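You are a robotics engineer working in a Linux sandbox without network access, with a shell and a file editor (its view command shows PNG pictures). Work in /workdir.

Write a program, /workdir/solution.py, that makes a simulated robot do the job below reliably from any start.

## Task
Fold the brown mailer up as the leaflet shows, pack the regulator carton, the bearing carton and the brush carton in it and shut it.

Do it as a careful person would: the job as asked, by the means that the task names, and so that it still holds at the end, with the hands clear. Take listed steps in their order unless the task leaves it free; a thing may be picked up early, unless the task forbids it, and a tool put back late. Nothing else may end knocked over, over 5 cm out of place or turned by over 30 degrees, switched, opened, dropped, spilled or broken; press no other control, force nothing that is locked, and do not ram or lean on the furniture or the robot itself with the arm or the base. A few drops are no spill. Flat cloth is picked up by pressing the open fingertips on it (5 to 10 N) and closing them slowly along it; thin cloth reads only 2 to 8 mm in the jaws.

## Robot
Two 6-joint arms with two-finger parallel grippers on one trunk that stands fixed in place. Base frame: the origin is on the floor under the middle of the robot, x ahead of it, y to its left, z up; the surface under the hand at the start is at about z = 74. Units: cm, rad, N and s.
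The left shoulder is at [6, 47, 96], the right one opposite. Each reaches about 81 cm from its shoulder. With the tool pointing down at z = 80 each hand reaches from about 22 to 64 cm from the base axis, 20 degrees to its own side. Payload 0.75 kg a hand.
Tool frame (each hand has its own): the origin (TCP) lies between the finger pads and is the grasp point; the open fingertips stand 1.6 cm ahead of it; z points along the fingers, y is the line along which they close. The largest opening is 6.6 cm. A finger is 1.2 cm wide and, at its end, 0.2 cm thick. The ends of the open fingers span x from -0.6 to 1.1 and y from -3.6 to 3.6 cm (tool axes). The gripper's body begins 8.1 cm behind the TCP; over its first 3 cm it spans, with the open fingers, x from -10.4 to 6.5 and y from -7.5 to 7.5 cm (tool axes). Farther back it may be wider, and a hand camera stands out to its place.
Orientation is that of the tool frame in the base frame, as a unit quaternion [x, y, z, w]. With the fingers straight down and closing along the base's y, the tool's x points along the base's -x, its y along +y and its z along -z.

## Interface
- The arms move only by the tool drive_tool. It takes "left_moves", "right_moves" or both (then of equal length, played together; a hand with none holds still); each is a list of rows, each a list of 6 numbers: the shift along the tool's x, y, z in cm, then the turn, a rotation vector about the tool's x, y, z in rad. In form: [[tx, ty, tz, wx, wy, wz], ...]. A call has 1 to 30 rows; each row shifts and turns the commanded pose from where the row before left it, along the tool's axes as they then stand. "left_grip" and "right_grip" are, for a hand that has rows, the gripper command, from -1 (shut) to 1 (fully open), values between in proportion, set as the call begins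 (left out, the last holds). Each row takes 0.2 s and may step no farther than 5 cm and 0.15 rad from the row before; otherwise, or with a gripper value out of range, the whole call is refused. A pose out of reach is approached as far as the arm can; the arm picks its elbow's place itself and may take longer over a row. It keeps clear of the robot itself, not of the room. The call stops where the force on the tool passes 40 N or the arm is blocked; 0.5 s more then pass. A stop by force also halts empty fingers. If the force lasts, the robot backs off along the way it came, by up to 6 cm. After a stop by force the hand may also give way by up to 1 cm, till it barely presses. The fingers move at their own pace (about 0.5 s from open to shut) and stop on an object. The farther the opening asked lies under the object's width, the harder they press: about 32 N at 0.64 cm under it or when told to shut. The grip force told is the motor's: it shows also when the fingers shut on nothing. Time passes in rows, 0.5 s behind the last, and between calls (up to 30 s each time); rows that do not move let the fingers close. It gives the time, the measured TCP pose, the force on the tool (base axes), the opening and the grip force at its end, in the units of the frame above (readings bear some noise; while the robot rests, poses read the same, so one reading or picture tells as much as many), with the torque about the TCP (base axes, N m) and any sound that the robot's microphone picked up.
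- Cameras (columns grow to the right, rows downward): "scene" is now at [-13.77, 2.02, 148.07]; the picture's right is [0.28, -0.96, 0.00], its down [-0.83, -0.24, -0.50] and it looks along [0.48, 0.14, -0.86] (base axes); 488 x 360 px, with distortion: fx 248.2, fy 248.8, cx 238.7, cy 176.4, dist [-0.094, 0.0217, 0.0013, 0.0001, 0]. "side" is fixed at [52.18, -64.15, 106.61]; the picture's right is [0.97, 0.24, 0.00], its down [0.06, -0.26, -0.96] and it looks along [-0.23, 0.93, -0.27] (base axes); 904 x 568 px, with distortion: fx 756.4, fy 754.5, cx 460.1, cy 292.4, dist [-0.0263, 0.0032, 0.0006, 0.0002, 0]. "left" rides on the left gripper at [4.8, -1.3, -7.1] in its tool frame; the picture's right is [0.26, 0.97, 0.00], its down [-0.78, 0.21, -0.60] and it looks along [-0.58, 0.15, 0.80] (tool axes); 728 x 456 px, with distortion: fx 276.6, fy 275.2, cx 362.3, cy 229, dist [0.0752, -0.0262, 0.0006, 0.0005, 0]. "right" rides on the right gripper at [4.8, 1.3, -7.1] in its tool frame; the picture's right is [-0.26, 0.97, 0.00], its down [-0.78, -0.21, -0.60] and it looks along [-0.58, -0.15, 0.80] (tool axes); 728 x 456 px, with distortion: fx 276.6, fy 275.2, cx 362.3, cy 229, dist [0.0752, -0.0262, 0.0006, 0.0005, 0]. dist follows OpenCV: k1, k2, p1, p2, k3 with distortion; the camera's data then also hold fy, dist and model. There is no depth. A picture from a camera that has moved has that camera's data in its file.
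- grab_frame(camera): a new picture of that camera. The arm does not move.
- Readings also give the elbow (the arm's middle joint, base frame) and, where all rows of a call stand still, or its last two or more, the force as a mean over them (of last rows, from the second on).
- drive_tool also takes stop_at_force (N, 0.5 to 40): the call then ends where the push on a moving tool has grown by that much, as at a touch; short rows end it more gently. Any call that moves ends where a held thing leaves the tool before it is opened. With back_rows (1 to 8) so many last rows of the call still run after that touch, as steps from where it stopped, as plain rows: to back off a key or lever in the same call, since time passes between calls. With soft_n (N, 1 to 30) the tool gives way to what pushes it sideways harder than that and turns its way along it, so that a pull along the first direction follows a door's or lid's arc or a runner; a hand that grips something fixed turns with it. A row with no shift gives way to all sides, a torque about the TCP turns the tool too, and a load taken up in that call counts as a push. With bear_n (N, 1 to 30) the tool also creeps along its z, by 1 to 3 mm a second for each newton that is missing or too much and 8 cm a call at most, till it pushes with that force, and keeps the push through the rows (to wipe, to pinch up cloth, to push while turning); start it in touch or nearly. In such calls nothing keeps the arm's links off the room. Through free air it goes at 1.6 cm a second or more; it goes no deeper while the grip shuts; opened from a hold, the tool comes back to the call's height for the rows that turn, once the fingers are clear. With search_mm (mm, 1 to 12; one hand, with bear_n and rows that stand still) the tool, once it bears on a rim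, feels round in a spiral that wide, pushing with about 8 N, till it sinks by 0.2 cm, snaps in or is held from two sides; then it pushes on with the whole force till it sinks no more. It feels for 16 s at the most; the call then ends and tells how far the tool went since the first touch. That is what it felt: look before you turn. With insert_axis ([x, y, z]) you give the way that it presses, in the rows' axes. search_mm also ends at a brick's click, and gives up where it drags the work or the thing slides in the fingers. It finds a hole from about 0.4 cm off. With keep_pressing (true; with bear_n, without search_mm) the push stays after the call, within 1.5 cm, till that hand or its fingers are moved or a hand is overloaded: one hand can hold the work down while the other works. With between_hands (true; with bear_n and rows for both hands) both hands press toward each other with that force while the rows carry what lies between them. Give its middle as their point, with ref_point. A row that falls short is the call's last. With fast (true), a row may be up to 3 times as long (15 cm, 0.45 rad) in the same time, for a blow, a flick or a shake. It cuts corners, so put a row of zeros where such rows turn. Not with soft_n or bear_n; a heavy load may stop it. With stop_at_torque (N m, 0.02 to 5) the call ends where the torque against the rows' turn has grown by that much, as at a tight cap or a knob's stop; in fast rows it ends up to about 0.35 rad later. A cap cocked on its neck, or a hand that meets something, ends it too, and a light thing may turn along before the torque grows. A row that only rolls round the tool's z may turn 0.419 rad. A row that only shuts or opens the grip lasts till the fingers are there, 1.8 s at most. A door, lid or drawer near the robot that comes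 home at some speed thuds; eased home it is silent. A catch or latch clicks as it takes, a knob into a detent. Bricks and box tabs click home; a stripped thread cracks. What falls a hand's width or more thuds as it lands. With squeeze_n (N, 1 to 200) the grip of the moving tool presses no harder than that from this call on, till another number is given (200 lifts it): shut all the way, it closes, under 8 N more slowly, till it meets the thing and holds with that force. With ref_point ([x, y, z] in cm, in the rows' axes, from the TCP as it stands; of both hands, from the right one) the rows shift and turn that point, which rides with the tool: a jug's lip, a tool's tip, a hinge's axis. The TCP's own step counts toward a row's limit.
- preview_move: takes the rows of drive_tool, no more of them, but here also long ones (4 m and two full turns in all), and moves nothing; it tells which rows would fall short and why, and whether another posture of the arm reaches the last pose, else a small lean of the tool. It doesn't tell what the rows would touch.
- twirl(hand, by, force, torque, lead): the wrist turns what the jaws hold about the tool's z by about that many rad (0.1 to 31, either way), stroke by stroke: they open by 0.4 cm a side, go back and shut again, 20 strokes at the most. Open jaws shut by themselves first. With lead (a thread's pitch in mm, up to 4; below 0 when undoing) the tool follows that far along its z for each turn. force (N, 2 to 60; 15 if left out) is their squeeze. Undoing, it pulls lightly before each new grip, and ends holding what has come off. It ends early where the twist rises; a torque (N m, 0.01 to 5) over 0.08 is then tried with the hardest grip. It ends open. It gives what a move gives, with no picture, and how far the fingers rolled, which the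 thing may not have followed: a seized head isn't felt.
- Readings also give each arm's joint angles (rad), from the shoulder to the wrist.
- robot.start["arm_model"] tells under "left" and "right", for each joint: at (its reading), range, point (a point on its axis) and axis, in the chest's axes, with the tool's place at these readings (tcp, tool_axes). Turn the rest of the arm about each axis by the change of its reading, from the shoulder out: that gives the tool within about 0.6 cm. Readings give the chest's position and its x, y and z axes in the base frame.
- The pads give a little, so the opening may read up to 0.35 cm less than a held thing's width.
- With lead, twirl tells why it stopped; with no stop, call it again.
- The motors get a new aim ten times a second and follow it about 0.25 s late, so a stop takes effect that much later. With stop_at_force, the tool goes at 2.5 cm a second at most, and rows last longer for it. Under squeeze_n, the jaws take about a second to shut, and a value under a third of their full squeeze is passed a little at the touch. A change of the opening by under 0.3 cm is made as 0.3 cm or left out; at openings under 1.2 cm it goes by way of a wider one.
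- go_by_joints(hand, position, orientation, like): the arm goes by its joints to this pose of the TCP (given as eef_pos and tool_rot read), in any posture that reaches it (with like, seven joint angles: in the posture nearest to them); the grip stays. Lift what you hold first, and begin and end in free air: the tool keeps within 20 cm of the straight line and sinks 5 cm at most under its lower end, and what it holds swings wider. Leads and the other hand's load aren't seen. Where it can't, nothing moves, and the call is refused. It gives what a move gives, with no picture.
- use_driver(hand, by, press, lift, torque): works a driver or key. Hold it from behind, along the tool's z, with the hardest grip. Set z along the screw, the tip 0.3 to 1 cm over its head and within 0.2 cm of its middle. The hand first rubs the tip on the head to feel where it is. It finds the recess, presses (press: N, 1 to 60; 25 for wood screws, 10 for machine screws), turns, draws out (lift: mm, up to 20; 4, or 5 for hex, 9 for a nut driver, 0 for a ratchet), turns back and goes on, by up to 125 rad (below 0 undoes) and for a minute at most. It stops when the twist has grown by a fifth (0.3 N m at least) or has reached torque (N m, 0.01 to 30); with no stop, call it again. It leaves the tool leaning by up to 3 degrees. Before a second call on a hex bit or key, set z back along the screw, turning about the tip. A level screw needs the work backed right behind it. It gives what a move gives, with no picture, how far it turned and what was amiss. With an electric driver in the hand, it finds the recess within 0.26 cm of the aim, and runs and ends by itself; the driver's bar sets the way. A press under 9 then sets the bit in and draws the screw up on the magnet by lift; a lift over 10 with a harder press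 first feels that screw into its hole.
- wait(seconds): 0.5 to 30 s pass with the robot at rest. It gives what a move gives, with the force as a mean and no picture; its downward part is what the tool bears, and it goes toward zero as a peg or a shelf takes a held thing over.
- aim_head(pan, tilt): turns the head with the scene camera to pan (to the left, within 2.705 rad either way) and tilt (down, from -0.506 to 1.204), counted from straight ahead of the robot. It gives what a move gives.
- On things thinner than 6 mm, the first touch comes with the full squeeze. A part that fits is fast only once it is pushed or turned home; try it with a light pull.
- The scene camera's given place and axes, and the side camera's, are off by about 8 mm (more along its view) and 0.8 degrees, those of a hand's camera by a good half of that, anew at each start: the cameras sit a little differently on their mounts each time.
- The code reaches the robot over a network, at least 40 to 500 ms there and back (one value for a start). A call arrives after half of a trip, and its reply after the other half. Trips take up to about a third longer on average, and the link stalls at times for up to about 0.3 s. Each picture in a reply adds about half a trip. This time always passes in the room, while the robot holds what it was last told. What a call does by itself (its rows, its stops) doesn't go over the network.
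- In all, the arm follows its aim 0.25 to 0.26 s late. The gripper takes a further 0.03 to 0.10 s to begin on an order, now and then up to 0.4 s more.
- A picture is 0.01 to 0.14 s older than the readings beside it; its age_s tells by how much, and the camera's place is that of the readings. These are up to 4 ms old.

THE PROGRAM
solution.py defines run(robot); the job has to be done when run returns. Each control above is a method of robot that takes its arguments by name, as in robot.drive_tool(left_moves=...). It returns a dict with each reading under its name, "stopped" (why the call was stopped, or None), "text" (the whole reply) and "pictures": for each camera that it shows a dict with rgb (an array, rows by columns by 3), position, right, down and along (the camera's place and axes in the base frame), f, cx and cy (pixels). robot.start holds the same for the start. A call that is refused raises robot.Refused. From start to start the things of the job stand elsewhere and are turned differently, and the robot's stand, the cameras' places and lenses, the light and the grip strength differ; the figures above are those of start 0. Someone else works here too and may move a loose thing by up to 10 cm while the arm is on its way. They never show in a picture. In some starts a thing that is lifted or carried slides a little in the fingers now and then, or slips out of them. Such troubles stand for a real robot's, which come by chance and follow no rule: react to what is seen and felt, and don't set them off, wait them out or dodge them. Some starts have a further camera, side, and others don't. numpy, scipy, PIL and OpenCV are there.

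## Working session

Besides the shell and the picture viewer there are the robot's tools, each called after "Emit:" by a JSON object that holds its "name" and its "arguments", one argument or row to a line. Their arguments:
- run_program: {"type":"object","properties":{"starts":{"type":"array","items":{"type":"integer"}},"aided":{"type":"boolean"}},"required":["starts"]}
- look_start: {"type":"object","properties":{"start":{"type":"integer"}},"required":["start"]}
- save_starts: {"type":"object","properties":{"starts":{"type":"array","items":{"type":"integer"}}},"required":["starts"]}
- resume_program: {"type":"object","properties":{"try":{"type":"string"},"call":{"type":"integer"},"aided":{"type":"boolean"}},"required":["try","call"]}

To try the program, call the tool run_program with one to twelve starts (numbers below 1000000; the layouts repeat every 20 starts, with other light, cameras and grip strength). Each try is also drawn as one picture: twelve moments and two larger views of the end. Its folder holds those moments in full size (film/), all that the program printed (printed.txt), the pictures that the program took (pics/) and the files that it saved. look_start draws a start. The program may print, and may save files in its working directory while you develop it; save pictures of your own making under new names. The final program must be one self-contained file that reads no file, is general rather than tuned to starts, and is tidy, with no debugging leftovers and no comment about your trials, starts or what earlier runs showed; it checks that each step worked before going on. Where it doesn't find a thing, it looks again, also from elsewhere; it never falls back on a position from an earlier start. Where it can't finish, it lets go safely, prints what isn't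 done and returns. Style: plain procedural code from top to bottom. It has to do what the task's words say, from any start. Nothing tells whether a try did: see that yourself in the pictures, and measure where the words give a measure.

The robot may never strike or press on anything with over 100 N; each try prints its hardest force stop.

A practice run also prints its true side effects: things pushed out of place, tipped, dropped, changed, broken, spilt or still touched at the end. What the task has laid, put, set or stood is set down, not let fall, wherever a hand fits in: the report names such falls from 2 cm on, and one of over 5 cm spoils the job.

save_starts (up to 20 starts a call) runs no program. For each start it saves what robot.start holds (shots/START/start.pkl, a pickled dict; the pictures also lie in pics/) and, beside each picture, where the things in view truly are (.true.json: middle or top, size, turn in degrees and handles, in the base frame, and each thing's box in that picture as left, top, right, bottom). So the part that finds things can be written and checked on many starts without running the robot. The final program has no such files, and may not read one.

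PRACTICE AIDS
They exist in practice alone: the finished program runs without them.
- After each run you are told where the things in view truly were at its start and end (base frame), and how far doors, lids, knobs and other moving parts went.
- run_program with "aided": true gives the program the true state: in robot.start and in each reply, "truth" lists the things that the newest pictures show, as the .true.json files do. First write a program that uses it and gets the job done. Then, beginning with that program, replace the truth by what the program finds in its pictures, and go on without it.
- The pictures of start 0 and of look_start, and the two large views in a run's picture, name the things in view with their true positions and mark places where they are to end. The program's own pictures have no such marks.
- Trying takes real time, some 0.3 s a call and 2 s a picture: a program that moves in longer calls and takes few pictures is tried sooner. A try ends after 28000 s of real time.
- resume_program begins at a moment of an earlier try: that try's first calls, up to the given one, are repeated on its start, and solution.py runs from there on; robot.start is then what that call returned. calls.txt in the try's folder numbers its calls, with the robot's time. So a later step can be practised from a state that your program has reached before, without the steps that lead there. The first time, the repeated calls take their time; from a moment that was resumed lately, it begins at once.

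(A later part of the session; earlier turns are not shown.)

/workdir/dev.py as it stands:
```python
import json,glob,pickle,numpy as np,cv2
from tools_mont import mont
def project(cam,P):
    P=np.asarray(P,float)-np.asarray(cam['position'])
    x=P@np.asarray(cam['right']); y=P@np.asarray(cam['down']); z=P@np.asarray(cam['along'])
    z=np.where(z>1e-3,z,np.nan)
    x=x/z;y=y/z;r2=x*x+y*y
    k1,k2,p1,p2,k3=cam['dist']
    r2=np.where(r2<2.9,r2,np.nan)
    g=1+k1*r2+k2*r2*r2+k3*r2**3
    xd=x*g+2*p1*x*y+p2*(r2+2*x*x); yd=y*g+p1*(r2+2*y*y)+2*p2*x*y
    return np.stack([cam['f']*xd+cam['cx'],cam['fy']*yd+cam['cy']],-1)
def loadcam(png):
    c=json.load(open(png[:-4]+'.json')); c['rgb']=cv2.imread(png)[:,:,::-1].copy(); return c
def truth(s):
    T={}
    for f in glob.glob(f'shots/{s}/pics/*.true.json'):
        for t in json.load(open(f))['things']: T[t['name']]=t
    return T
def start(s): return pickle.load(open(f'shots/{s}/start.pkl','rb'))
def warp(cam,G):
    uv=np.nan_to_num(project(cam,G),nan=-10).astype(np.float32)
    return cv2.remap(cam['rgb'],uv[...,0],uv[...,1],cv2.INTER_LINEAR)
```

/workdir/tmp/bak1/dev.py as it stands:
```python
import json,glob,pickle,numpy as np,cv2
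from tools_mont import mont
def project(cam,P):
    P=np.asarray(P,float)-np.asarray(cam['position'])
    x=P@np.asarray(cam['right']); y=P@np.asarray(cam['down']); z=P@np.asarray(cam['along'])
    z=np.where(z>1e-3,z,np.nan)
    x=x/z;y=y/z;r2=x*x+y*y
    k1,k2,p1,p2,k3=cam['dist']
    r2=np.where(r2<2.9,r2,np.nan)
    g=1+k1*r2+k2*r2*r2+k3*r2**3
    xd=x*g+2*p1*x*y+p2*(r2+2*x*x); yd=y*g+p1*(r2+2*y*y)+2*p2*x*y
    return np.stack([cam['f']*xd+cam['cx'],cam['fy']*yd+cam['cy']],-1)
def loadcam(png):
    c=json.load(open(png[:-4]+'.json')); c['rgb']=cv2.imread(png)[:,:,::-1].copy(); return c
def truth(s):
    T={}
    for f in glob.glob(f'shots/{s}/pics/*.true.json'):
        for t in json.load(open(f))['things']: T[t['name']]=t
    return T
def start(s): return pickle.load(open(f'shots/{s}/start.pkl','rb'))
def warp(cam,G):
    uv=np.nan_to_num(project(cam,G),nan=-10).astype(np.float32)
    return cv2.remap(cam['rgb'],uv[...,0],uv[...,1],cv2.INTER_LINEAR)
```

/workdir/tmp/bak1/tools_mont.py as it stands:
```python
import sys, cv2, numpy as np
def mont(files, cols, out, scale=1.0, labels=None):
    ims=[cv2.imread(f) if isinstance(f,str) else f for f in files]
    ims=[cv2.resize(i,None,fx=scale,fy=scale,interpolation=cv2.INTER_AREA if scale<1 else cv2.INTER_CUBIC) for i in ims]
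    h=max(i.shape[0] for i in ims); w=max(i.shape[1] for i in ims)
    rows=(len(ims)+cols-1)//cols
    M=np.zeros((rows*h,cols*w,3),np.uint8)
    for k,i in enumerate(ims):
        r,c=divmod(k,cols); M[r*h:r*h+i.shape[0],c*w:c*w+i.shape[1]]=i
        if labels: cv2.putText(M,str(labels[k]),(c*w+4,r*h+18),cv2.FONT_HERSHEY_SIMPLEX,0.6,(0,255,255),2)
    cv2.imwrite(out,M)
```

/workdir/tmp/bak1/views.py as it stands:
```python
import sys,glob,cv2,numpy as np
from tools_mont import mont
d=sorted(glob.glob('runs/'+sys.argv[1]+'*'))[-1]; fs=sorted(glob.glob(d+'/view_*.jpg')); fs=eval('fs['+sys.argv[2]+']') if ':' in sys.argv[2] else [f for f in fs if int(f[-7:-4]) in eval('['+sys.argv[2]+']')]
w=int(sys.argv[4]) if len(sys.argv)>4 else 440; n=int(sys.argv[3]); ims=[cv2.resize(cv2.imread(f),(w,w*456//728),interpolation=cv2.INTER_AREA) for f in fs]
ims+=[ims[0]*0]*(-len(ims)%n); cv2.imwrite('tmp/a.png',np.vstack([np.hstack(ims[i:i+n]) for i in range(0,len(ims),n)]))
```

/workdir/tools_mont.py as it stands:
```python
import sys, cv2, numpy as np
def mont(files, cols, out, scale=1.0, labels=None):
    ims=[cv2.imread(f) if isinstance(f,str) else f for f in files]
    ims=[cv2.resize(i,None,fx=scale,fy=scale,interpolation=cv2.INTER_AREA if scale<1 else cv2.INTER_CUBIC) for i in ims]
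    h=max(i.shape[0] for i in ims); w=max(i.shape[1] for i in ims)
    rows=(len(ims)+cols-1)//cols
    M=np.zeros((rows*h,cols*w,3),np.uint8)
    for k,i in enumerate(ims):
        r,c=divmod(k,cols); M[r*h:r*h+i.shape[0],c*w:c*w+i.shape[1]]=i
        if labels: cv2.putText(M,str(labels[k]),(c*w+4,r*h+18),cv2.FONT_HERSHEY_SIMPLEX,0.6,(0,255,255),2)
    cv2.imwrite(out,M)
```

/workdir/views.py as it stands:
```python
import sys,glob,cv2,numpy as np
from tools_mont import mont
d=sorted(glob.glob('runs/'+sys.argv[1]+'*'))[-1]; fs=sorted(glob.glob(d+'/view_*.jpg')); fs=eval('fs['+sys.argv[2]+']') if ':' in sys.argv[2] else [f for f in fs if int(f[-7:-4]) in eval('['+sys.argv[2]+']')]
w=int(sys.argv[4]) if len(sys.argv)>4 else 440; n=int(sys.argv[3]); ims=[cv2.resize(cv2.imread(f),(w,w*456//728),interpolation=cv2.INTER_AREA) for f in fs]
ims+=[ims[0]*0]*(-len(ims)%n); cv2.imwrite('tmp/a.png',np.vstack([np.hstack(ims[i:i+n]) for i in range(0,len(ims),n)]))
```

```bash
cd /workdir && sed -n '75,150p' runs/069_start9/log.txt | grep -vE 'straddle' | cut -c1-165; sed -n '160,166p;183,250p' runs/069_start9/log.txt | grep -vE 'straddle|crease:' | cut -c1-165;  python views.py 069_start9 "25,26,27,28" 2 600
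```

```text
 find_mailer search:834 0.89 [27.5 10. -68.76]
 view 19 search:839 scene wrong=0.0 [27.26 9.91 -68.93] right_inner=14.9 err [-0.44 0.11 0.07] 
72 steady:1330 r [13.9 -2.8 8.8] e [-0.1 0.2 -0.2] F [-1 2 -2] w 0.0 
73 hold_down:1315 r [14. -3. 1.4] e [0. -0. 0.2] F [0 0 2] w 0.0 
74 hold_down:1316 r [14.3 -3.3 0.2] e [0.3 -0.3 -0.3] F [2 -3 12] w 0.0 
75 hold_down:1317 r [14.3 -3.3 0.2] e [-0. -0. -0.] F [-2 2 23] w 0.0 
76 glance:851 l [-2.1 26.7 8.8] e [-0.1 -0. -0.2] F [-5 -4 0] w 6.61 
 view 20 glance:853 left wrong=0.1 [27.24 10.02 -69.16] tuck=-0.2 err [-0.46 0.22 -0.16] 
86 rock:1246 l [-1.8 26.7 0.1] e [0.1 -0.1 0.] F [-3 -3 14] w 6.0 
87 rock:1250 l [-1.8 25.6 2.5] e [0.1 0. -0.] F [-2 0 23] w 5.93 tf=48 
88 rock:1252 l [-1.5 26.9 6.4] e [0.3 0.2 0.4] F [-5 -5 0] w 6.61 tf=19 
89 glance:851 l [-2.1 26.6 8.7] e [-0.1 -0.1 -0.3] F [1 1 -2] w 6.61 
 view 21 glance:853 left wrong=0.1 [27.24 10. -69.21] tuck=19.1 err [-0.46 0.2 -0.21] 
91 scoop:1301 l [4.5 27. 7.3] e [0.2 -0. 0.5] F [-6 -5 0] w 6.61 
92 scoop:1302 l [4.4 27.1 2.7] e [0.1 0. -0.1] F [1 0 2] w 6.61 
93 scoop:1302 l [4.3 27. 0.7] e [0. -0. -0.] F [2 1 1] w 6.61 
94 scoop:1303 l [3.6 23.5 4.6] e [-0.7 1.5 -0.1] F [7 8 0] w 6.61 l=5 tf=51 
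95 scoop:1305 l [3.7 24.9 3.] e [-0.6 1.4 0.4] F [1 3 3] w 2.51 l=0 tf=63 
96 scoop:1306 l [3.8 23.9 2.9] e [-0.5 0.4 0.3] F [-8 -6 13] w 0.3 tf=83 
97 take_flat_tuck:1390 r [14.5 -3.3 5.8] e [0.1 -0. -0.3] F [-1 -1 -3] w 0.0 
98 take_flat_tuck:1391 r [41. -12.9 22.2] e [-0.1 -0.2 0.2] F [-1 3 0] w 0.0 
99 fetch_blank:1401 l [3.9 22.8 7.2] e [-0.4 0.2 -0.7] F [6 4 -2] w 0.23 @27.5,9.7,74.8 -69/4 bw=4 l=5 
100 haul:1343 l [4.4 22.6 7.9] e [0.1 -0.1 0.] F [-4 -6 -1] w 0.23 @30.0,16.4,75.0 -88/4 tf=80 
MARK 3 take the blank by its tuck flap | call 100 t 213.4 @30.0,16.4,75.0 -88/4 bw=4 l=6 riw=21 tf=80 
 view 22 place_blank:1419 scene wrong=0.8 [30.42 16.72 -88.13] back=8.0 lid=6.0 err [0.42 0.32 -0.13] 
102 place_blank:1420 r [19. 0.4 8.9] e [0. 0.4 -0.1] F [2 -2 1] w 6.61 
 view 23 place_blank:1421 right wrong=5.8 [30.39 16.87 -87.91] back=13.4 lid=6.0 err [0.39 0.47 0.09] 
104 hold_down:1315 r [13.5 1.8 1.1] e [0. 0.3 -0.1] F [4 -1 3] w 0.0 row=-3 
105 hold_down:1316 r [13.6 1.7 0.3] e [0.1 0.2 -0.2] F [2 -1 10] w 0.0 @30.2,16.4,74.2 -89/0 bw=11 row=-0 l=9 tf=75 
106 hold_down:1317 r [13.7 1.7 0.2] e [0. -0. -0.1] F [-11 5 24] w 0.0 
107 place_blank:1427 l [4.5 21.1 10.8] e [0.1 0. 0.] F [-5 -11 -3] w 0.23 bw=20 tf=59 
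108 place_blank:1427 l [4.4 19.7 13.1] e [0. 0.4 -0.5] F [9 6 -2] w 0.23 bw=28 tf=52 
109 place_blank:1427 l [4.3 17.4 15.8] e [-0.1 0.3 -0.2] F [9 8 -1] w 0.23 bw=39 tf=41 
110 place_blank:1427 l [4.2 14.9 17.7] e [-0.2 0.4 -0.2] F [8 7 0] w 0.23 bw=50 tf=32 
111 place_blank:1427 l [4.2 12.1 19.3] e [-0.2 0.5 -0.1] F [6 7 0] w 0.23 bw=61 tf=22 
112 place_blank:1427 l [4.2 9. 20.3] e [-0.2 0.7 -0.] F [5 6 0] w 0.23 bw=71 tf=13 
113 place_blank:1427 l [4.1 5.7 20.8] e [-0.3 0.6 0.2] F [3 5 2] w 0.23 bw=82 tf=2 
114 place_blank:1427 l [4.2 2.2 20.7] e [-0.3 0.5 0.3] F [3 4 3] w 0.23 bw=94 tf=-9 rlw=-2 
115 place_blank:1427 l [4.3 -1.5 19.8] e [-0.1 0.5 0.4] F [1 2 4] w 0.23 bw=104 tf=-11 rlw=-19 
116 place_blank:1427 l [4.4 -5.5 18.1] e [-0. 0.2 0.3] F [1 0 3] w 0.23 bw=117 rlw=-4 
117 place_blank:1427 l [4.5 0.5 20.5] e [0.1 -0. -0.2] F [-4 -1 -7] w 0.23 bw=102 l=2 tf=-5 rlw=18 
118 place_blank:1427 l [4.6 6.5 20.8] e [0.2 -0.2 -0.2] F [-2 -5 -6] w 0.19 bw=82 tf=16 rlw=4 
119 place_blank:1427 l [4.5 9.2 20.1] e [0.1 -0.1 -0.1] F [1 -1 0] w 0.23 bw=72 tf=33 
120 place_blank:1427 l [4.5 11.4 19.] e [0.1 -0.1 -0.] F [1 0 2] w 0.23 bw=63 tf=48 
121 place_blank:1428 r [14.1 1.4 7.5] e [0.4 -0.3 -0.8] F [0 0 -3] w 0.0 @30.1,16.3,74.3 -88/1 
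122 place_blank:1429 r [31.2 4.8 17.] e [0.1 -0.2 -0.] F [-3 3 -1] w 6.57 @30.0,16.2,74.3 -87/1 
123 haul:1343 l [4.1 11.8 18.9] e [-0.3 0.3 -0.] F [-4 -3 2] w 0.23 @38.3,7.0,74.3 -90/1 tf=50 
124 place_blank:1432 l [4.3 8.8 23.] e [-0.1 0. -0.7] F [6 4 1] w 6.57 @38.4,7.0,74.1 -91/0 bw=52 tf=15 
125 place_blank:1434 l [-12. 2.1 24.] e [-0. 0.1 0.] F [2 4 1] w 6.57 
 view 24 place_blank:1436 scene wrong=2.5 [37.98 7.14 -90.7] back=52.0 lid=2.0 tuck=15.0 err [-0.42 0.14 0.3] 
 doubts place_blank:1436 [-3.4, -12.7]
MARK 4 bring it to the folding place | call 126 t 260.9 @38.4,7.0,74.1 -91/0 bw=52 riw=20 tf=15 rlw=4 
127 glance:851 r [20.8 -2.4 15.2] e [-0.2 0.1 0.2] F [0 1 2] w 6.57 
 view 25 glance:853 right wrong=3.5 [37.92 7.15 -90.77] back=51.1 lid=2.0 tuck=15.0 right_inner=21.1 err [-0.48 0.15 0.23] 
129 glance:851 l [-20.9 -2.3 15.3] e [0.1 0.2 0.3] F [1 4 -1] w 6.57 
 view 26 glance:853 left wrong=0.7 [37.8 7.06 -90.9] back=51.4 lid=2.0 tuck=15.0 left_inner=-1.9 err [-0.6 0.06 0.1] 
131 bend_overhang:1268 l [-25.2 -3.5 9.1] e [0.3 0. 0.1] F [1 1 1] w 6.57 
132 bend_overhang:1269 l [-24.5 -3.4 3.] e [-0. 0.1 -0.] F [0 -3 2] w 6.57 
133 bend_overhang:1270 l [-20.3 -3.6 1.2] e [0.1 -0.1 -0.] F [-1 0 1] w 6.57 
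134 bend_overhang:1271 l [-20.1 -3.7 2.2] e [0.2 -0.2 -0.] F [0 2 -3] w 6.57 
135 bend_overhang:1272 l [-20.1 -3.8 2.3] e [0.2 -0.3 0.1] F [1 2 0] w 0.23 @38.2,6.6,74.1 -91/0 lwt=12 liw=13 
136 bend_overhang:1273 l [-19.1 -3.7 3.6] e [0.1 -0.2 0.1] F [-1 -2 0] w 0.23 liw=34 
137 bend_overhang:1274 l [-24. -3.7 6.5] e [0. -0.2 -0.1] F [0 2 -2] w 6.57 @39.0,6.0,76.8 -90/27 lwt=0 liw=12 
138 glance:851 l [-21.2 -2.5 15.] e [-0.2 -0. 0.] F [0 0 -3] w 6.57 
 view 27 glance:853 left REJECTED wrong=37.0 [37.8 7.06 -90.9] back=51.4 lid=2.0 tuck=15.0 left_inner=14.0 err [-1.2 1.06 -0.9] 
 find_mailer search:834 0.69 [41. 7. -96.9]
 view 28 search:839 scene REJECTED wrong=20.9 [41. 7. -96.9] back=51.4 lid=2.0 tuck=15.0 left_inner=14.0 err [2. 1. -6.9] 
141 glance:851 l [-20.8 -2.7 14.8] e [0.2 -0.2 -0.2] F [0 -3 0] w 6.57 
 find_mailer search:834 0.69 [41. 6.5 -96.9]
 view 34 search:839 scene wrong=9.3 [40.06 6.4 -92.95] back=51.4 lid=2.0 tuck=15.0 front=45.1 err [1.06 0.4 -2.95] 
150 glance:851 l [-21. -2.4 14.9] e [-0. 0.1 -0.1] F [1 -1 -1] w 6.57 
 view 35 glance:853 left REJECTED wrong=39.7 [41. 7. -96.9] back=51.4 lid=2.0 tuck=15.0 front=45.1 err [2. 1. -6.9] 
 find_mailer search:834 0.82 [39. 6. -90.9]
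 view 36 search:839 scene wrong=8.7 [38.73 5.95 -90.28] back=51.4 lid=2.0 tuck=15.0 front=57.1 err [-0.27 -0.05 -0.28] 
153 glance:851 l [-21. -2.4 15.1] e [-0. 0.1 0.1] F [0 3 -1] w 6.57 
165 fold_back:1499 r [15.8 0.6 8.5] e [-0.2 0.6 0.5] F [2 -2 1] w 6.57 
166 hold_down:1315 r [14.6 0.1 1.5] e [-0.2 0.1 0.3] F [2 -3 2] w 0.0 @38.3,6.0,74.2 -90/0 bw=46 
167 hold_down:1316 r [14.9 -0.1 0.2] e [0.1 -0.1 -0.3] F [5 -3 11] w 0.0 
168 hold_down:1317 r [14.9 -0.1 0.2] e [0. 0. -0.1] F [-7 4 24] w 0.0 
169 glance:851 l [-21. -2.8 15.2] e [-0. -0.3 0.2] F [-1 -2 -1] w 6.57 
 view 45 glance:853 left wrong=5.8 [37.84 6.12 -90.42] back=45.9 lid=2.0 tuck=15.0 err [-0.46 0.12 -0.42] 
171 overfold_back:1484 l [-6.7 5.1 26.8] e [0.3 0.1 -0.2] F [-1 -5 0] w 0.0 l=-0 
172 overfold_back:1485 l [-4.6 19.7 10.1] e [-0.1 0.1 -0.1] F [0 1 0] w 0.0 
173 overfold_back:1487 l [-4.4 1. 5.1] e [0.1 0.2 0.2] F [-3 -2 7] w 0.0 bw=137 lbe=-2 rbe=-3 l=2 
174 overfold_back:1488 l [-4.3 0.9 4.6] e [0.2 0.5 0.6] F [-2 0 11] w 0.0 bw=140 lbe=-6 rbe=-7 
181 overfold_back:1490 l [-11.1 14.1 19.] e [-0.1 0.1 -0.5] F [0 1 -3] w 0.0 bw=78 lbe=-28 rbe=-28 tf=12 
182 overfold_back:1492 l [-17. 2. 23.1] e [0. -0. 0.1] F [0 4 0] w 0.0 
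183 glance:851 l [-21. -2.6 15.2] e [0. -0.1 0.2] F [1 4 -1] w 6.61 
 view 46 glance:853 left wrong=3.6 [37.69 6.1 -90.23] back=79.2 front=38.5 left_back_ear=-28.9 err [-0.51 0.1 -0.23] 
 doubts glance:853 [-3.7, -15.4]
185 overfold_back:1484 l [-7. 4.8 26.9] e [-0. -0.2 -0.1] F [0 -2 -1] w 0.0 
186 overfold_back:1485 l [-4.6 11.8 16.1] e [-0.1 -0. -0.] F [-1 -5 1] w 0.0 
187 overfold_back:1487 l [-4.1 0.4 4.7] e [0.4 -0.3 -0.2] F [-3 -3 2] w 0.0 bw=143 
188 overfold_back:1488 l [-4.2 0.5 4.1] e [0.3 0.1 0.1] F [-3 -3 6] w 0.0 bw=147 
193 overfold_back:1490 l [-11.1 14.3 19.1] e [-0.1 0.3 -0.4] F [0 1 -3] w 0.0 bw=80 lbe=-36 rbe=-36 
194 overfold_back:1492 l [-16.9 1.9 23.3] e [0.1 -0.1 0.3] F [1 3 0] w 0.0 
195 glance:851 l [-21.1 -2.4 15.1] e [-0.1 0.1 0.1] F [0 4 -2] w 6.57 
 view 47 glance:853 left wrong=1.1 [37.64 6.04 -90.02] back=81.6 front=0.6 left_back_ear=-36.7 err [-0.46 0.04 -0.02] 
 doubts glance:853 [-4.8, -15.0]
197 overfold_back:1484 l [-6.9 4.8 26.7] e [0.1 -0.2 -0.3] F [-2 -4 0] w 0.0 
198 overfold_back:1485 l [-4.5 11.1 16.4] e [0. -0.1 0.] F [-1 -5 1] w 0.0 
199 overfold_back:1487 l [-4.2 0.2 4.7] e [0.3 -0.5 -0.2] F [-3 -5 3] w 0.0 bw=144 
200 overfold_back:1488 l [-4.2 0.1 4.] e [0.3 -0.2 -0.] F [-2 -4 5] w 0.0 bw=149 
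204 overfold_back:1490 l [-11.2 14.1 19.1] e [-0.2 0. -0.4] F [1 0 -4] w 0.0 bw=81 lbe=-38 rbe=-38 l=-0 
205 overfold_back:1492 l [-16.9 2. 23.] e [0.1 -0. 0.] F [1 5 -1] w 0.0 
206 glance:851 l [-21. -2.4 15.3] e [-0. 0.1 0.3] F [1 3 0] w 6.57 
 view 48 glance:853 left wrong=1.6 [37.62 6. -89.91] back=81.8 front=-0.1 left_back_ear=-39.0 err [-0.48 0. 0.09] 
 doubts glance:853 [-4.2, -14.6]
MARK 6 fold the back wall up | call 207 t 390.7 @38.1,6.0,74.2 -90/0 bw=81 lbe=-38 rbe=-38 rwt=2 riw=20 liw=12 tf=11 rlw=4 
208 glance:851 l [-21. -2.5 15.2] e [0. -0. 0.2] F [0 2 0] w 6.57 
 view 49 glance:853 left wrong=1.6 [37.62 6.02 -89.85] back=81.7 lid=2.0 tuck=15.0 front=-0.1 err [-0.48 0.02 0.15] 
211 pry:1287 l [-3.2 -9.3 6.7] e [-0.2 0.2 -0.3] F [-3 -2 0] w 6.57 
220 rock:1246 l [-3.1 -9.4 0.2] e [0. 0.2 -0.] F [-6 -3 21] w 6.12 
221 rock:1250 l [-3.1 -8.1 3.] e [0. 0.1 -0.1] F [-7 -9 23] w 6.08 fw=47 
222 rock:1252 l [-2.9 -9.4 6.1] e [0.2 -0. -0.1] F [4 3 -2] w 6.61 fw=16 
224 glance:851 l [-20.9 -2.7 15.1] e [0.1 -0.2 0.1] F [1 3 -2] w 6.61 
 view 50 glance:853 left wrong=2.0 [37.62 6.02 -89.88] back=81.8 lid=2.0 tuck=15.0 front=15.7 err [-0.48 0.12 0.12] 
226 reach_front:1513 l [-20. -6. 20.1] e [-0. -0. 0.1] F [0 0 -3] w 6.61 
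228 reach_front:1513 l [-11.9 -8.9 14.] e [0.1 0.1 0.] F [-3 -2 0] w 6.61 
229 raise_front:1520 l [3.9 -9. 7.8] e [-0.1 -0. -0.2] F [-5 -2 0] w 6.61 
230 raise_front:1521 l [3.7 -10.2 0.4] e [-0.3 0.2 0.1] F [-3 -1 13] w 6.61 
231 raise_front:1522 l [3.7 -10.2 0.4] e [-0. 0. 0.] F [0 0 7] w 6.61 
```

View /workdir/tmp/a.png

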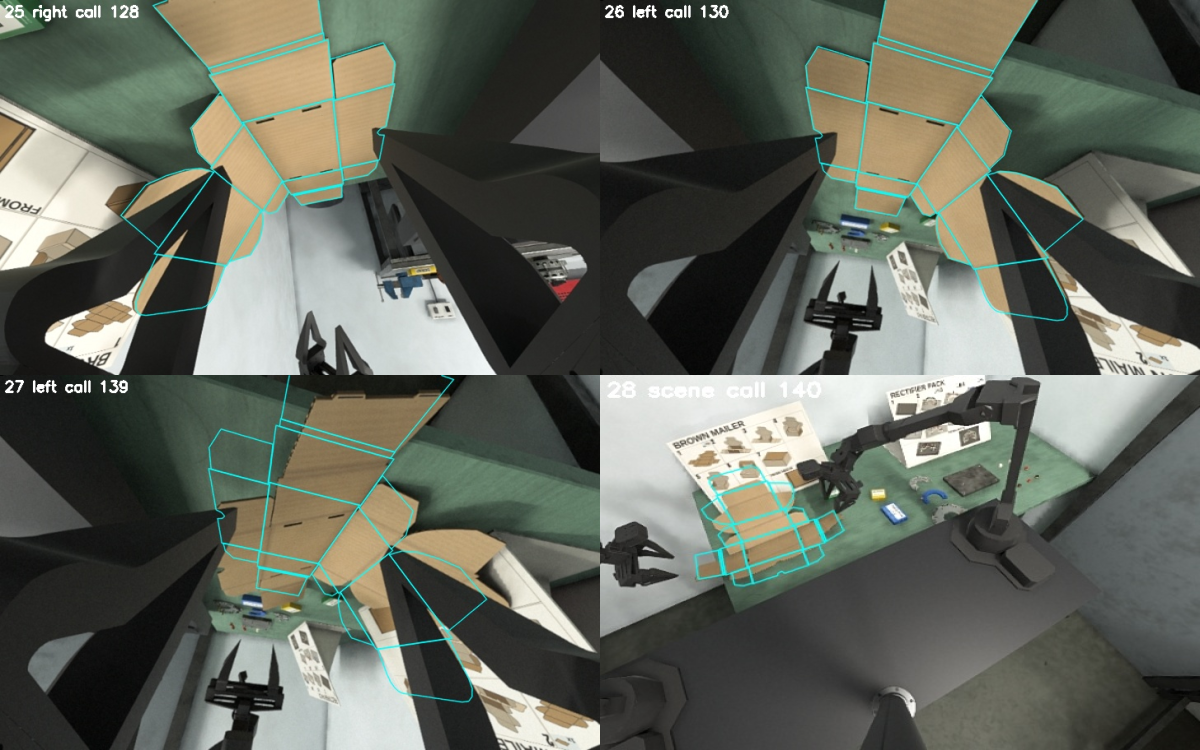

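```bash
cd /workdir && (python dry2.py 1 runs/069_start1/mk_06.pkl 11 > tmp/o1 2>&1 &  python dry2.py 9 runs/069_start9/mk_06.pkl 11 > tmp/o2 2>&1; wait); cat tmp/o1 tmp/o2 | cut -c1-200; grep -E 'haul|place_blank:14(19|2[0-2]|29|3)' runs/069_start1/log.txt | cut -c1-170; grep -hE 'MARK (4|5|7) ' runs/069*/log.txt runs/065_start2/log.txt | cut -c1-110; python - <<'E'
import pickle
for n in (1,4,8,9):
    s,d=pickle.load(open(f'runs/069_start{n}/mk_04.pkl','rb')); print(n,s['folding'],s['packing'])
E
```

```text
   6 raise_front<fold_front l:beam=0.0
   6 press<raise_front l:beam=0.0
   6 goto<glance lb:tuck=-0.1
   7 goto<push_ear l:stand=-1.4
   7 push_ear<fold_ears l:table=0.4 l:stand=-1.0 l:beam=0.6
   8 push_ear<fold_ears r:table=0.4 r:beam=0.0
   9 iron<fold_side r:table=1.0
   10 iron<fold_side l:table=1.0
time 331 calls 115 pics 9
   6 rock<pry lb:back=0.8 lb:lid=-0.0 lb:tuck=-0.1
   6 raise_front<fold_front l:beam=1.2
   6 press<raise_front l:beam=1.2
   6 goto<glance lb:tuck=1.1
   7 push_ear<fold_ears l:table=0.4 l:beam=0.6
   8 push_ear<fold_ears r:table=0.4 r:beam=0.6
   9 iron<fold_side r:table=1.0
   10 goto<glance rb:tuck=1.2
   10 iron<fold_side l:table=1.0
time 365 calls 127 pics 11
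126 haul:1343 l [4.1 22.6 7.4] e [-0.2 0. -0.4] F [-5 -6 0] w 0.2 @30.0,17.6,74.9 -89/4 
 view 22 place_blank:1419 scene wrong=3.6 [30.01 18.04 -89.05] back=8.0 lid=6.0 err [0.01 0.44 -0.05] 
128 place_blank:1420 r [19. 0.5 9.1] e [-0. 0.5 0.1] F [3 -2 2] w 6.6 
 view 23 place_blank:1421 right wrong=0.9 [29.67 17.93 -89.81] back=15.5 lid=0.1 err [-0.43 0.33 -0.81] 
148 place_blank:1429 r [32.2 6.7 17.2] e [0.3 0. 0.2] F [-3 3 -1] w 6.57 
149 haul:1343 l [3.9 11.4 18.] e [-0.4 0.1 -0.7] F [-7 -4 1] w 0.2 @37.0,7.6,74.3 -90/1 bw=58 tf=52 
150 place_blank:1432 l [4.4 8.5 22.1] e [0. -0.2 -1.2] F [7 5 1] w 6.57 @37.3,7.5,74.1 -91/0 bw=55 l=1 tf=13 
151 place_blank:1434 l [-12.2 1.9 24.2] e [-0.2 -0.1 0.2] F [2 4 0] w 6.57 
 view 24 place_blank:1436 scene wrong=3.5 [36.81 7.77 -91.06] back=52.0 lid=2.0 tuck=15.0 err [-0.49 0.27 -0.06] 
 doubts place_blank:1436 [-3.0, -11.2]
MARK 4 bring it to the folding place | call 152 t 305.2 @37.3,7.5,74.1 -91/0 bw=55 tf=13 
MARK 5 pry up its side and front panels | call 201 t 418.4 @37.2,7.3,74.1 -94/0 bw=50 tf=13 liw=18 riw=15 fw=1
MARK 7 fold the front wall up | call 264 t 554.7 @36.8,7.3,74.1 -93/0 bw=91 rbe=-36 lbe=-36 tf=9 rfe=-6 rwt=2 
MARK 4 bring it to the folding place | call 121 t 287.4 @40.1,8.3,74.1 -90/0 bw=54 tf=14 rlw=3 
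MARK 5 pry up its side and front panels | call 177 t 416.6 @39.9,9.3,74.1 -91/0 fw=16 riw=14 bw=50 liw=15 tf=1
MARK 7 fold the front wall up | call 218 t 518.9 @39.3,9.3,74.2 -89/0 rfe=-10 fw=85 rwt=2 riw=14 bw=92 lbe=-35
MARK 4 bring it to the folding place | call 120 t 238.3 @38.0,7.5,74.1 -91/0 bw=54 tf=12 
MARK 5 pry up its side and front panels | call 192 t 365.8 @38.1,7.5,74.1 -91/0 fw=19 bw=50 riw=14 tf=12 liw=1
MARK 7 fold the front wall up | call 259 t 497.8 @37.8,7.5,74.1 -90/0 rfe=-11 fw=85 bw=84 rwt=2 riw=14 lbe=-38
MARK 4 bring it to the folding place | call 126 t 260.9 @38.4,7.0,74.1 -91/0 bw=52 riw=20 tf=15 rlw=4 
MARK 5 pry up its side and front panels | call 155 t 299.2 @39.0,6.0,76.8 -90/27 bw=52 riw=20 liw=12 tf=15 rlw
MARK 7 fold the front wall up | call 244 t 484.7 @38.2,5.9,74.2 -90/0 bw=83 fw=84 lbe=-38 lfe=-9 rbe=-38 rfe=-
MARK 4 bring it to the folding place | call 119 t 249.9 @38.9,8.2,74.1 -91/0 bw=53 tf=13 
MARK 5 pry up its side and front panels | call 165 t 357.0 @39.0,9.6,74.1 -92/0 fw=18 bw=47 liw=14 tf=13 riw=1
MARK 7 fold the front wall up | call 207 t 447.2 @38.4,9.7,74.2 -90/0 fw=84 rfe=-8 bw=88 lbe=-23 lfe=-8 rbe=-2
1 [38.5         7.         -1.57079633] [32.5         2.         -1.57079633]
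4 [40.2         8.2        -1.57079633] [36.          1.7        -1.57079633]
8 [38.5         7.         -1.57079633] [32.5         2.         -1.57079633]
9 [38.5         7.         -1.57079633] [32.5         2.         -1.57079633]
```

```bash
cd /workdir && sed -n '28,72p;444,475p' runs/069_start8/log.txt | cut -c1-175
```

```text
 view 12 seek:910 scene regulator 0.78 [43.08 -17.68 162.97] true ([43.0, -17.7, 75.0], 162.0)
 view 13 seek:910 scene bearing 0.52 [53.59 15.26 230.41] true ([53.7, 15.2, 74.8], -130.0)
 view 14 seek:910 scene brush 0.42 [62.04 5.55 239.62] true ([62.2, 5.5, 74.8], -119.0)
 find_mailer search:834 1.02 [30. 12. -26.83]
 view 15 search:839 scene wrong=0.1 [30.06 12.07 -26.82] err [-0.04 0.07 0.18] 
30 travel:804 r [26.8 -20.3 8.5] e [0.2 0.1 -0.2] F [-1 -5 0] w 6.59 
 view 16 approach:1045 right regulator 0.75 [43.18 -17.6 161.88] true ([43.0, -17.7, 75.0], 162.0)
 pick regulator hand=right lean=0 mount=-1 tilt=0 [45. -23. -3.14]
32 pick:1068 r [26.7 -20.4 4.2] e [0.1 -0.1 0.] F [1 1 2] w 6.59 
33 pick:1068 r [26.7 -20.4 2.7] e [0. -0.1 0.] F [1 0 2] w 6.59 
34 pick:1068 r [26.5 -20.5 1.3] e [-0.2 -0.2 -0.2] F [0 0 1] w 6.59 
35 pick:1068 r [26.6 -20.2 0.7] e [-0. 0.1 0.] F [1 2 1] w 6.59 
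36 pick:1070 r [26.6 -20.2 0.6] e [-0. -0. -0.1] F [1 -1 4] w 5.12 
37 pick:1072 r [26.6 -20.5 4.9] e [-0. -0.2 -0.4] F [0 0 -3] w 5.12 reg[42.9, -17.8, 79.3]162/1 
38 travel:804 r [30.6 -23.9 5.] e [-0. -0. -0.2] F [3 5 -3] w 5.12 reg[44.7, -23.1, 79.4]-180/0 
39 put:1084 r [30.5 -23.9 5.1] e [-0. -0.1 -0.2] F [2 4 -3] w 5.12 
40 put:1089 r [30.6 -23.8 4.4] e [0.1 0. 0.4] F [0 0 0] w 5.12 reg[44.8, -23.1, 78.8]-180/0 
41 put:1089 r [30.7 -23.6 2.4] e [0.2 0.2 0.3] F [0 0 1] w 5.12 reg[45.0, -23.0, 76.7]-180/0 
42 put:1089 r [30.7 -23.8 1.3] e [0.1 0. 0.1] F [1 1 1] w 5.12 reg[44.8, -23.1, 75.7]-180/0 
43 put:1089 r [30.5 -24. 0.6] e [-0.1 -0.2 0.2] F [-2 -5 8] w 5.12 reg[44.6, -23.2, 75.0]-180/0 
44 put:1097 r [30.5 -24.1 2.] e [-0.1 -0.2 -0.6] F [0 0 -3] w 5.84 
45 put:1099 r [30.7 -23.8 4.8] e [0.1 0.1 -0.4] F [0 1 -3] w 5.84 
46 travel:804 r [19.7 -40.2 22.1] e [-0.6 0. 0.1] F [2 3 0] w 6.59 
48 travel:804 l [19.5 12.8 8.4] e [0.2 0.2 -0.3] F [-7 2 -1] w 6.59 
 view 17 approach:1045 left bearing 0.79 [53.61 15.25 229.96] true ([53.7, 15.2, 74.8], -130.0)
 pick bearing hand=left lean=12 mount=-1 tilt=0 [60. 17. 2.75]
50 pick:1068 l [19.5 13.5 4.] e [-0.1 -0.1 -0.2] F [-2 -1 1] w 6.59 
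51 pick:1068 l [19.6 13.7 2.8] e [0. 0.1 0.1] F [2 0 1] w 6.59 
52 pick:1068 l [19.6 13.7 1.4] e [-0.1 0.1 -0.2] F [-2 1 1] w 6.59 
53 pick:1068 l [19.4 13.7 0.5] e [-0.2 0.1 -0.3] F [-5 1 1] w 6.59 
54 pick:1070 l [19.4 13.6 0.5] e [-0.1 -0.1 -0.] F [0 0 4] w 4.51 
55 pick:1072 l [19.5 13.5 4.9] e [-0.1 -0.1 -0.4] F [2 0 -4] w 4.51 bea[53.5, 15.1, 79.3]-131/0 
56 travel:804 l [25. 17.7 5.9] e [0.4 -0.2 0.8] F [-3 -1 0] w 4.51 bea[60.3, 16.6, 80.2]157/2 
57 put:1084 l [24.8 17.7 5.2] e [0.1 -0.2 0.1] F [-7 0 0] w 4.51 bea[60.0, 16.8, 79.5]156/1 
58 put:1089 l [24.3 17.9 3.7] e [-0.3 -0.1 -0.1] F [-1 1 1] w 4.51 bea[59.7, 17.0, 78.1]157/1 
59 put:1089 l [24.2 18. 1.6] e [-0.4 0.1 -0.3] F [-6 0 1] w 4.51 bea[59.7, 17.2, 76.0]157/1 
60 put:1089 l [24.8 18.1 1.3] e [0.2 0.1 0.2] F [-1 0 1] w 4.51 bea[60.2, 17.0, 75.6]157/1 
61 put:1089 l [24.7 18.1 0.5] e [0.1 0.2 0.2] F [-5 0 4] w 4.51 bea[60.1, 17.1, 74.9]157/1 
62 put:1097 l [24.3 18. 1.5] e [-0.4 0. -1.] F [3 0 -3] w 5.21 
63 put:1099 l [24.7 17.8 4.5] e [0. -0.1 -0.6] F [1 0 -2] w 5.21 
64 travel:804 l [-9.9 18.4 22.2] e [-0.4 -0.2 0.2] F [2 1 0] w 6.59 
MARK 2 move the cartons out of its way | call 64 t 127.4 @30.1,12.0,74.1 -27/0 
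65 steady:1330 r [14.4 -2.8 8.9] e [0.4 0.2 -0.1] F [-1 -7 1] w 0.0 
66 hold_down:1315 r [14.3 -3.1 1.2] e [0.3 -0.1 -0.] F [0 1 2] w 0.0 
67 hold_down:1316 r [14.1 -3.4 0.1] e [0.1 -0.4 -0.4] F [-1 -7 14] w 0.0 
428 pack:1196 l [-18.8 -3.1 5.2] e [0.2 -0.1 0.1] F [0 0 2] w 5.17 
MARK 14 pack the bearing carton | call 428 t 867.8 @32.8,1.9,74.1 -90/0 rfe=90 fw=90 bw=89 row=90 rwt=80 riw=100 lbe=90 low=90 rbe=90 tf=8 lwt=80 liw=100 lfe=90 
430 travel:804 l [-5. 27. 9.] e [0.1 -0.1 -0.2] F [-3 -5 1] w 6.55 
 view 50 approach:1045 left brush 0.78 [62.23 5.44 240.68] true ([62.2, 5.5, 74.8], -119.0)
432 rake:1108 l [-3.3 29.3 5.] e [-0.1 -0.2 -0.1] F [-4 -6 1] w 0.0 bru[65.2, 12.1, 74.8]-117/0 
433 rake:1108 l [-3.1 29.7 3.6] e [0.1 0.1 0.] F [-3 -5 2] w 0.0 
434 rake:1108 l [-3. 29.8 3.] e [0.2 0.2 0.4] F [1 1 1] w 0.0 
435 rake:1109 l [-8.3 22.7 0.6] e [-0.3 -0.4 -1.2] F [5 6 2] w 0.0 
436 rake:1110 l [-8.4 22.5 3.6] e [-0.4 -0.6 -1.2] F [0 1 -3] w 0.0 
437 rake:1111 l [-9.4 21.3 10.] e [-0.1 0. -0.2] F [4 4 -2] w 6.59 
 view 51 rake:1112 left brush 0.7 [65.19 12.19 242.91] true ([65.2, 12.1, 74.8], -117.0)
439 travel:804 l [-11.4 30.7 10.2] e [-0.2 0.2 0.7] F [-4 -5 0] w 6.59 
 view 52 approach:1045 left brush 0.74 [65.31 12.11 242.92] true ([65.2, 12.1, 74.8], -117.0)
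441 rake:1108 l [-10. 32.7 5.3] e [-0.1 0.1 0.2] F [-4 -8 1] w 0.0 
442 rake:1108 l [-10. 32.8 3.6] e [-0.1 0.2 -0.] F [1 0 1] w 0.0 
443 rake:1108 l [-10. 32.6 2.5] e [-0. -0.1 -0.1] F [-2 -2 1] w 0.0 
444 rake:1109 l [-14. 25.3 0.5] e [-0.1 -0.5 -1.3] F [3 7 -1] w 0.0 bru[63.0, 13.3, 75.8]-118/90 
445 rake:1110 l [-13.9 25.5 4.4] e [0.1 -0.3 -0.4] F [1 0 -2] w 0.0 
446 rake:1111 l [-14.8 24.1 10.3] e [0.1 -0.1 -0.2] F [2 5 -1] w 6.57 
 view 53 rake:1112 left brush 0.27 [63.89 12.88 62.04] true ([63.0, 13.3, 75.8], -118.0)
448 travel:804 l [-13.6 24.9 9.3] e [0.1 0.2 0.7] F [-3 -6 0] w 6.57 
 view 54 approach:1045 left brush -0.0 [62.08 0.84 420.55] true ([63.0, 13.3, 75.8], -118.0)
450 approach:1047 l [-14. 24.1 14.] e [0. 0. -0.5] F [0 2 -2] w 6.57 
 view 55 approach:1048 left brush -0.0 [64.88 2.54 354.76] true ([63.0, 13.3, 75.8], -118.0)
452 approach:1049 l [-13.5 24.9 9.] e [0.1 0.1 0.4] F [0 0 2] w 6.57 
453 travel:804 l [-30.6 -2.9 22.2] e [0.1 -0.2 0.2] F [1 3 0] w 6.57 
 view 56 seek:910 scene brush 0.03 [68.93 14.02 320.44] true ([63.0, 13.3, 75.8], -118.0)
FAILED [('<lambda>', 1982), ('pack', 1186), ('rake', 1106)] Stuck('the brush carton is out of reach')
455 let_go:1961 l [-30.6 -3. 22.2] e [0.1 -0.1 0.] F [2 3 0] w 6.57 
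456 let_go:1962 l [-30.5 -3.2 25.3] e [0.1 -0.1 0.1] F [0 0 -2] w 6.57 
457 let_go:1961 r [35.4 -3.1 22.] e [0. -0. 0.] F [-2 3 1] w 6.59 
458 let_go:1962 r [35.5 -3.1 24.9] e [0.2 0. -0.1] F [0 1 -2] w 6.59 
```

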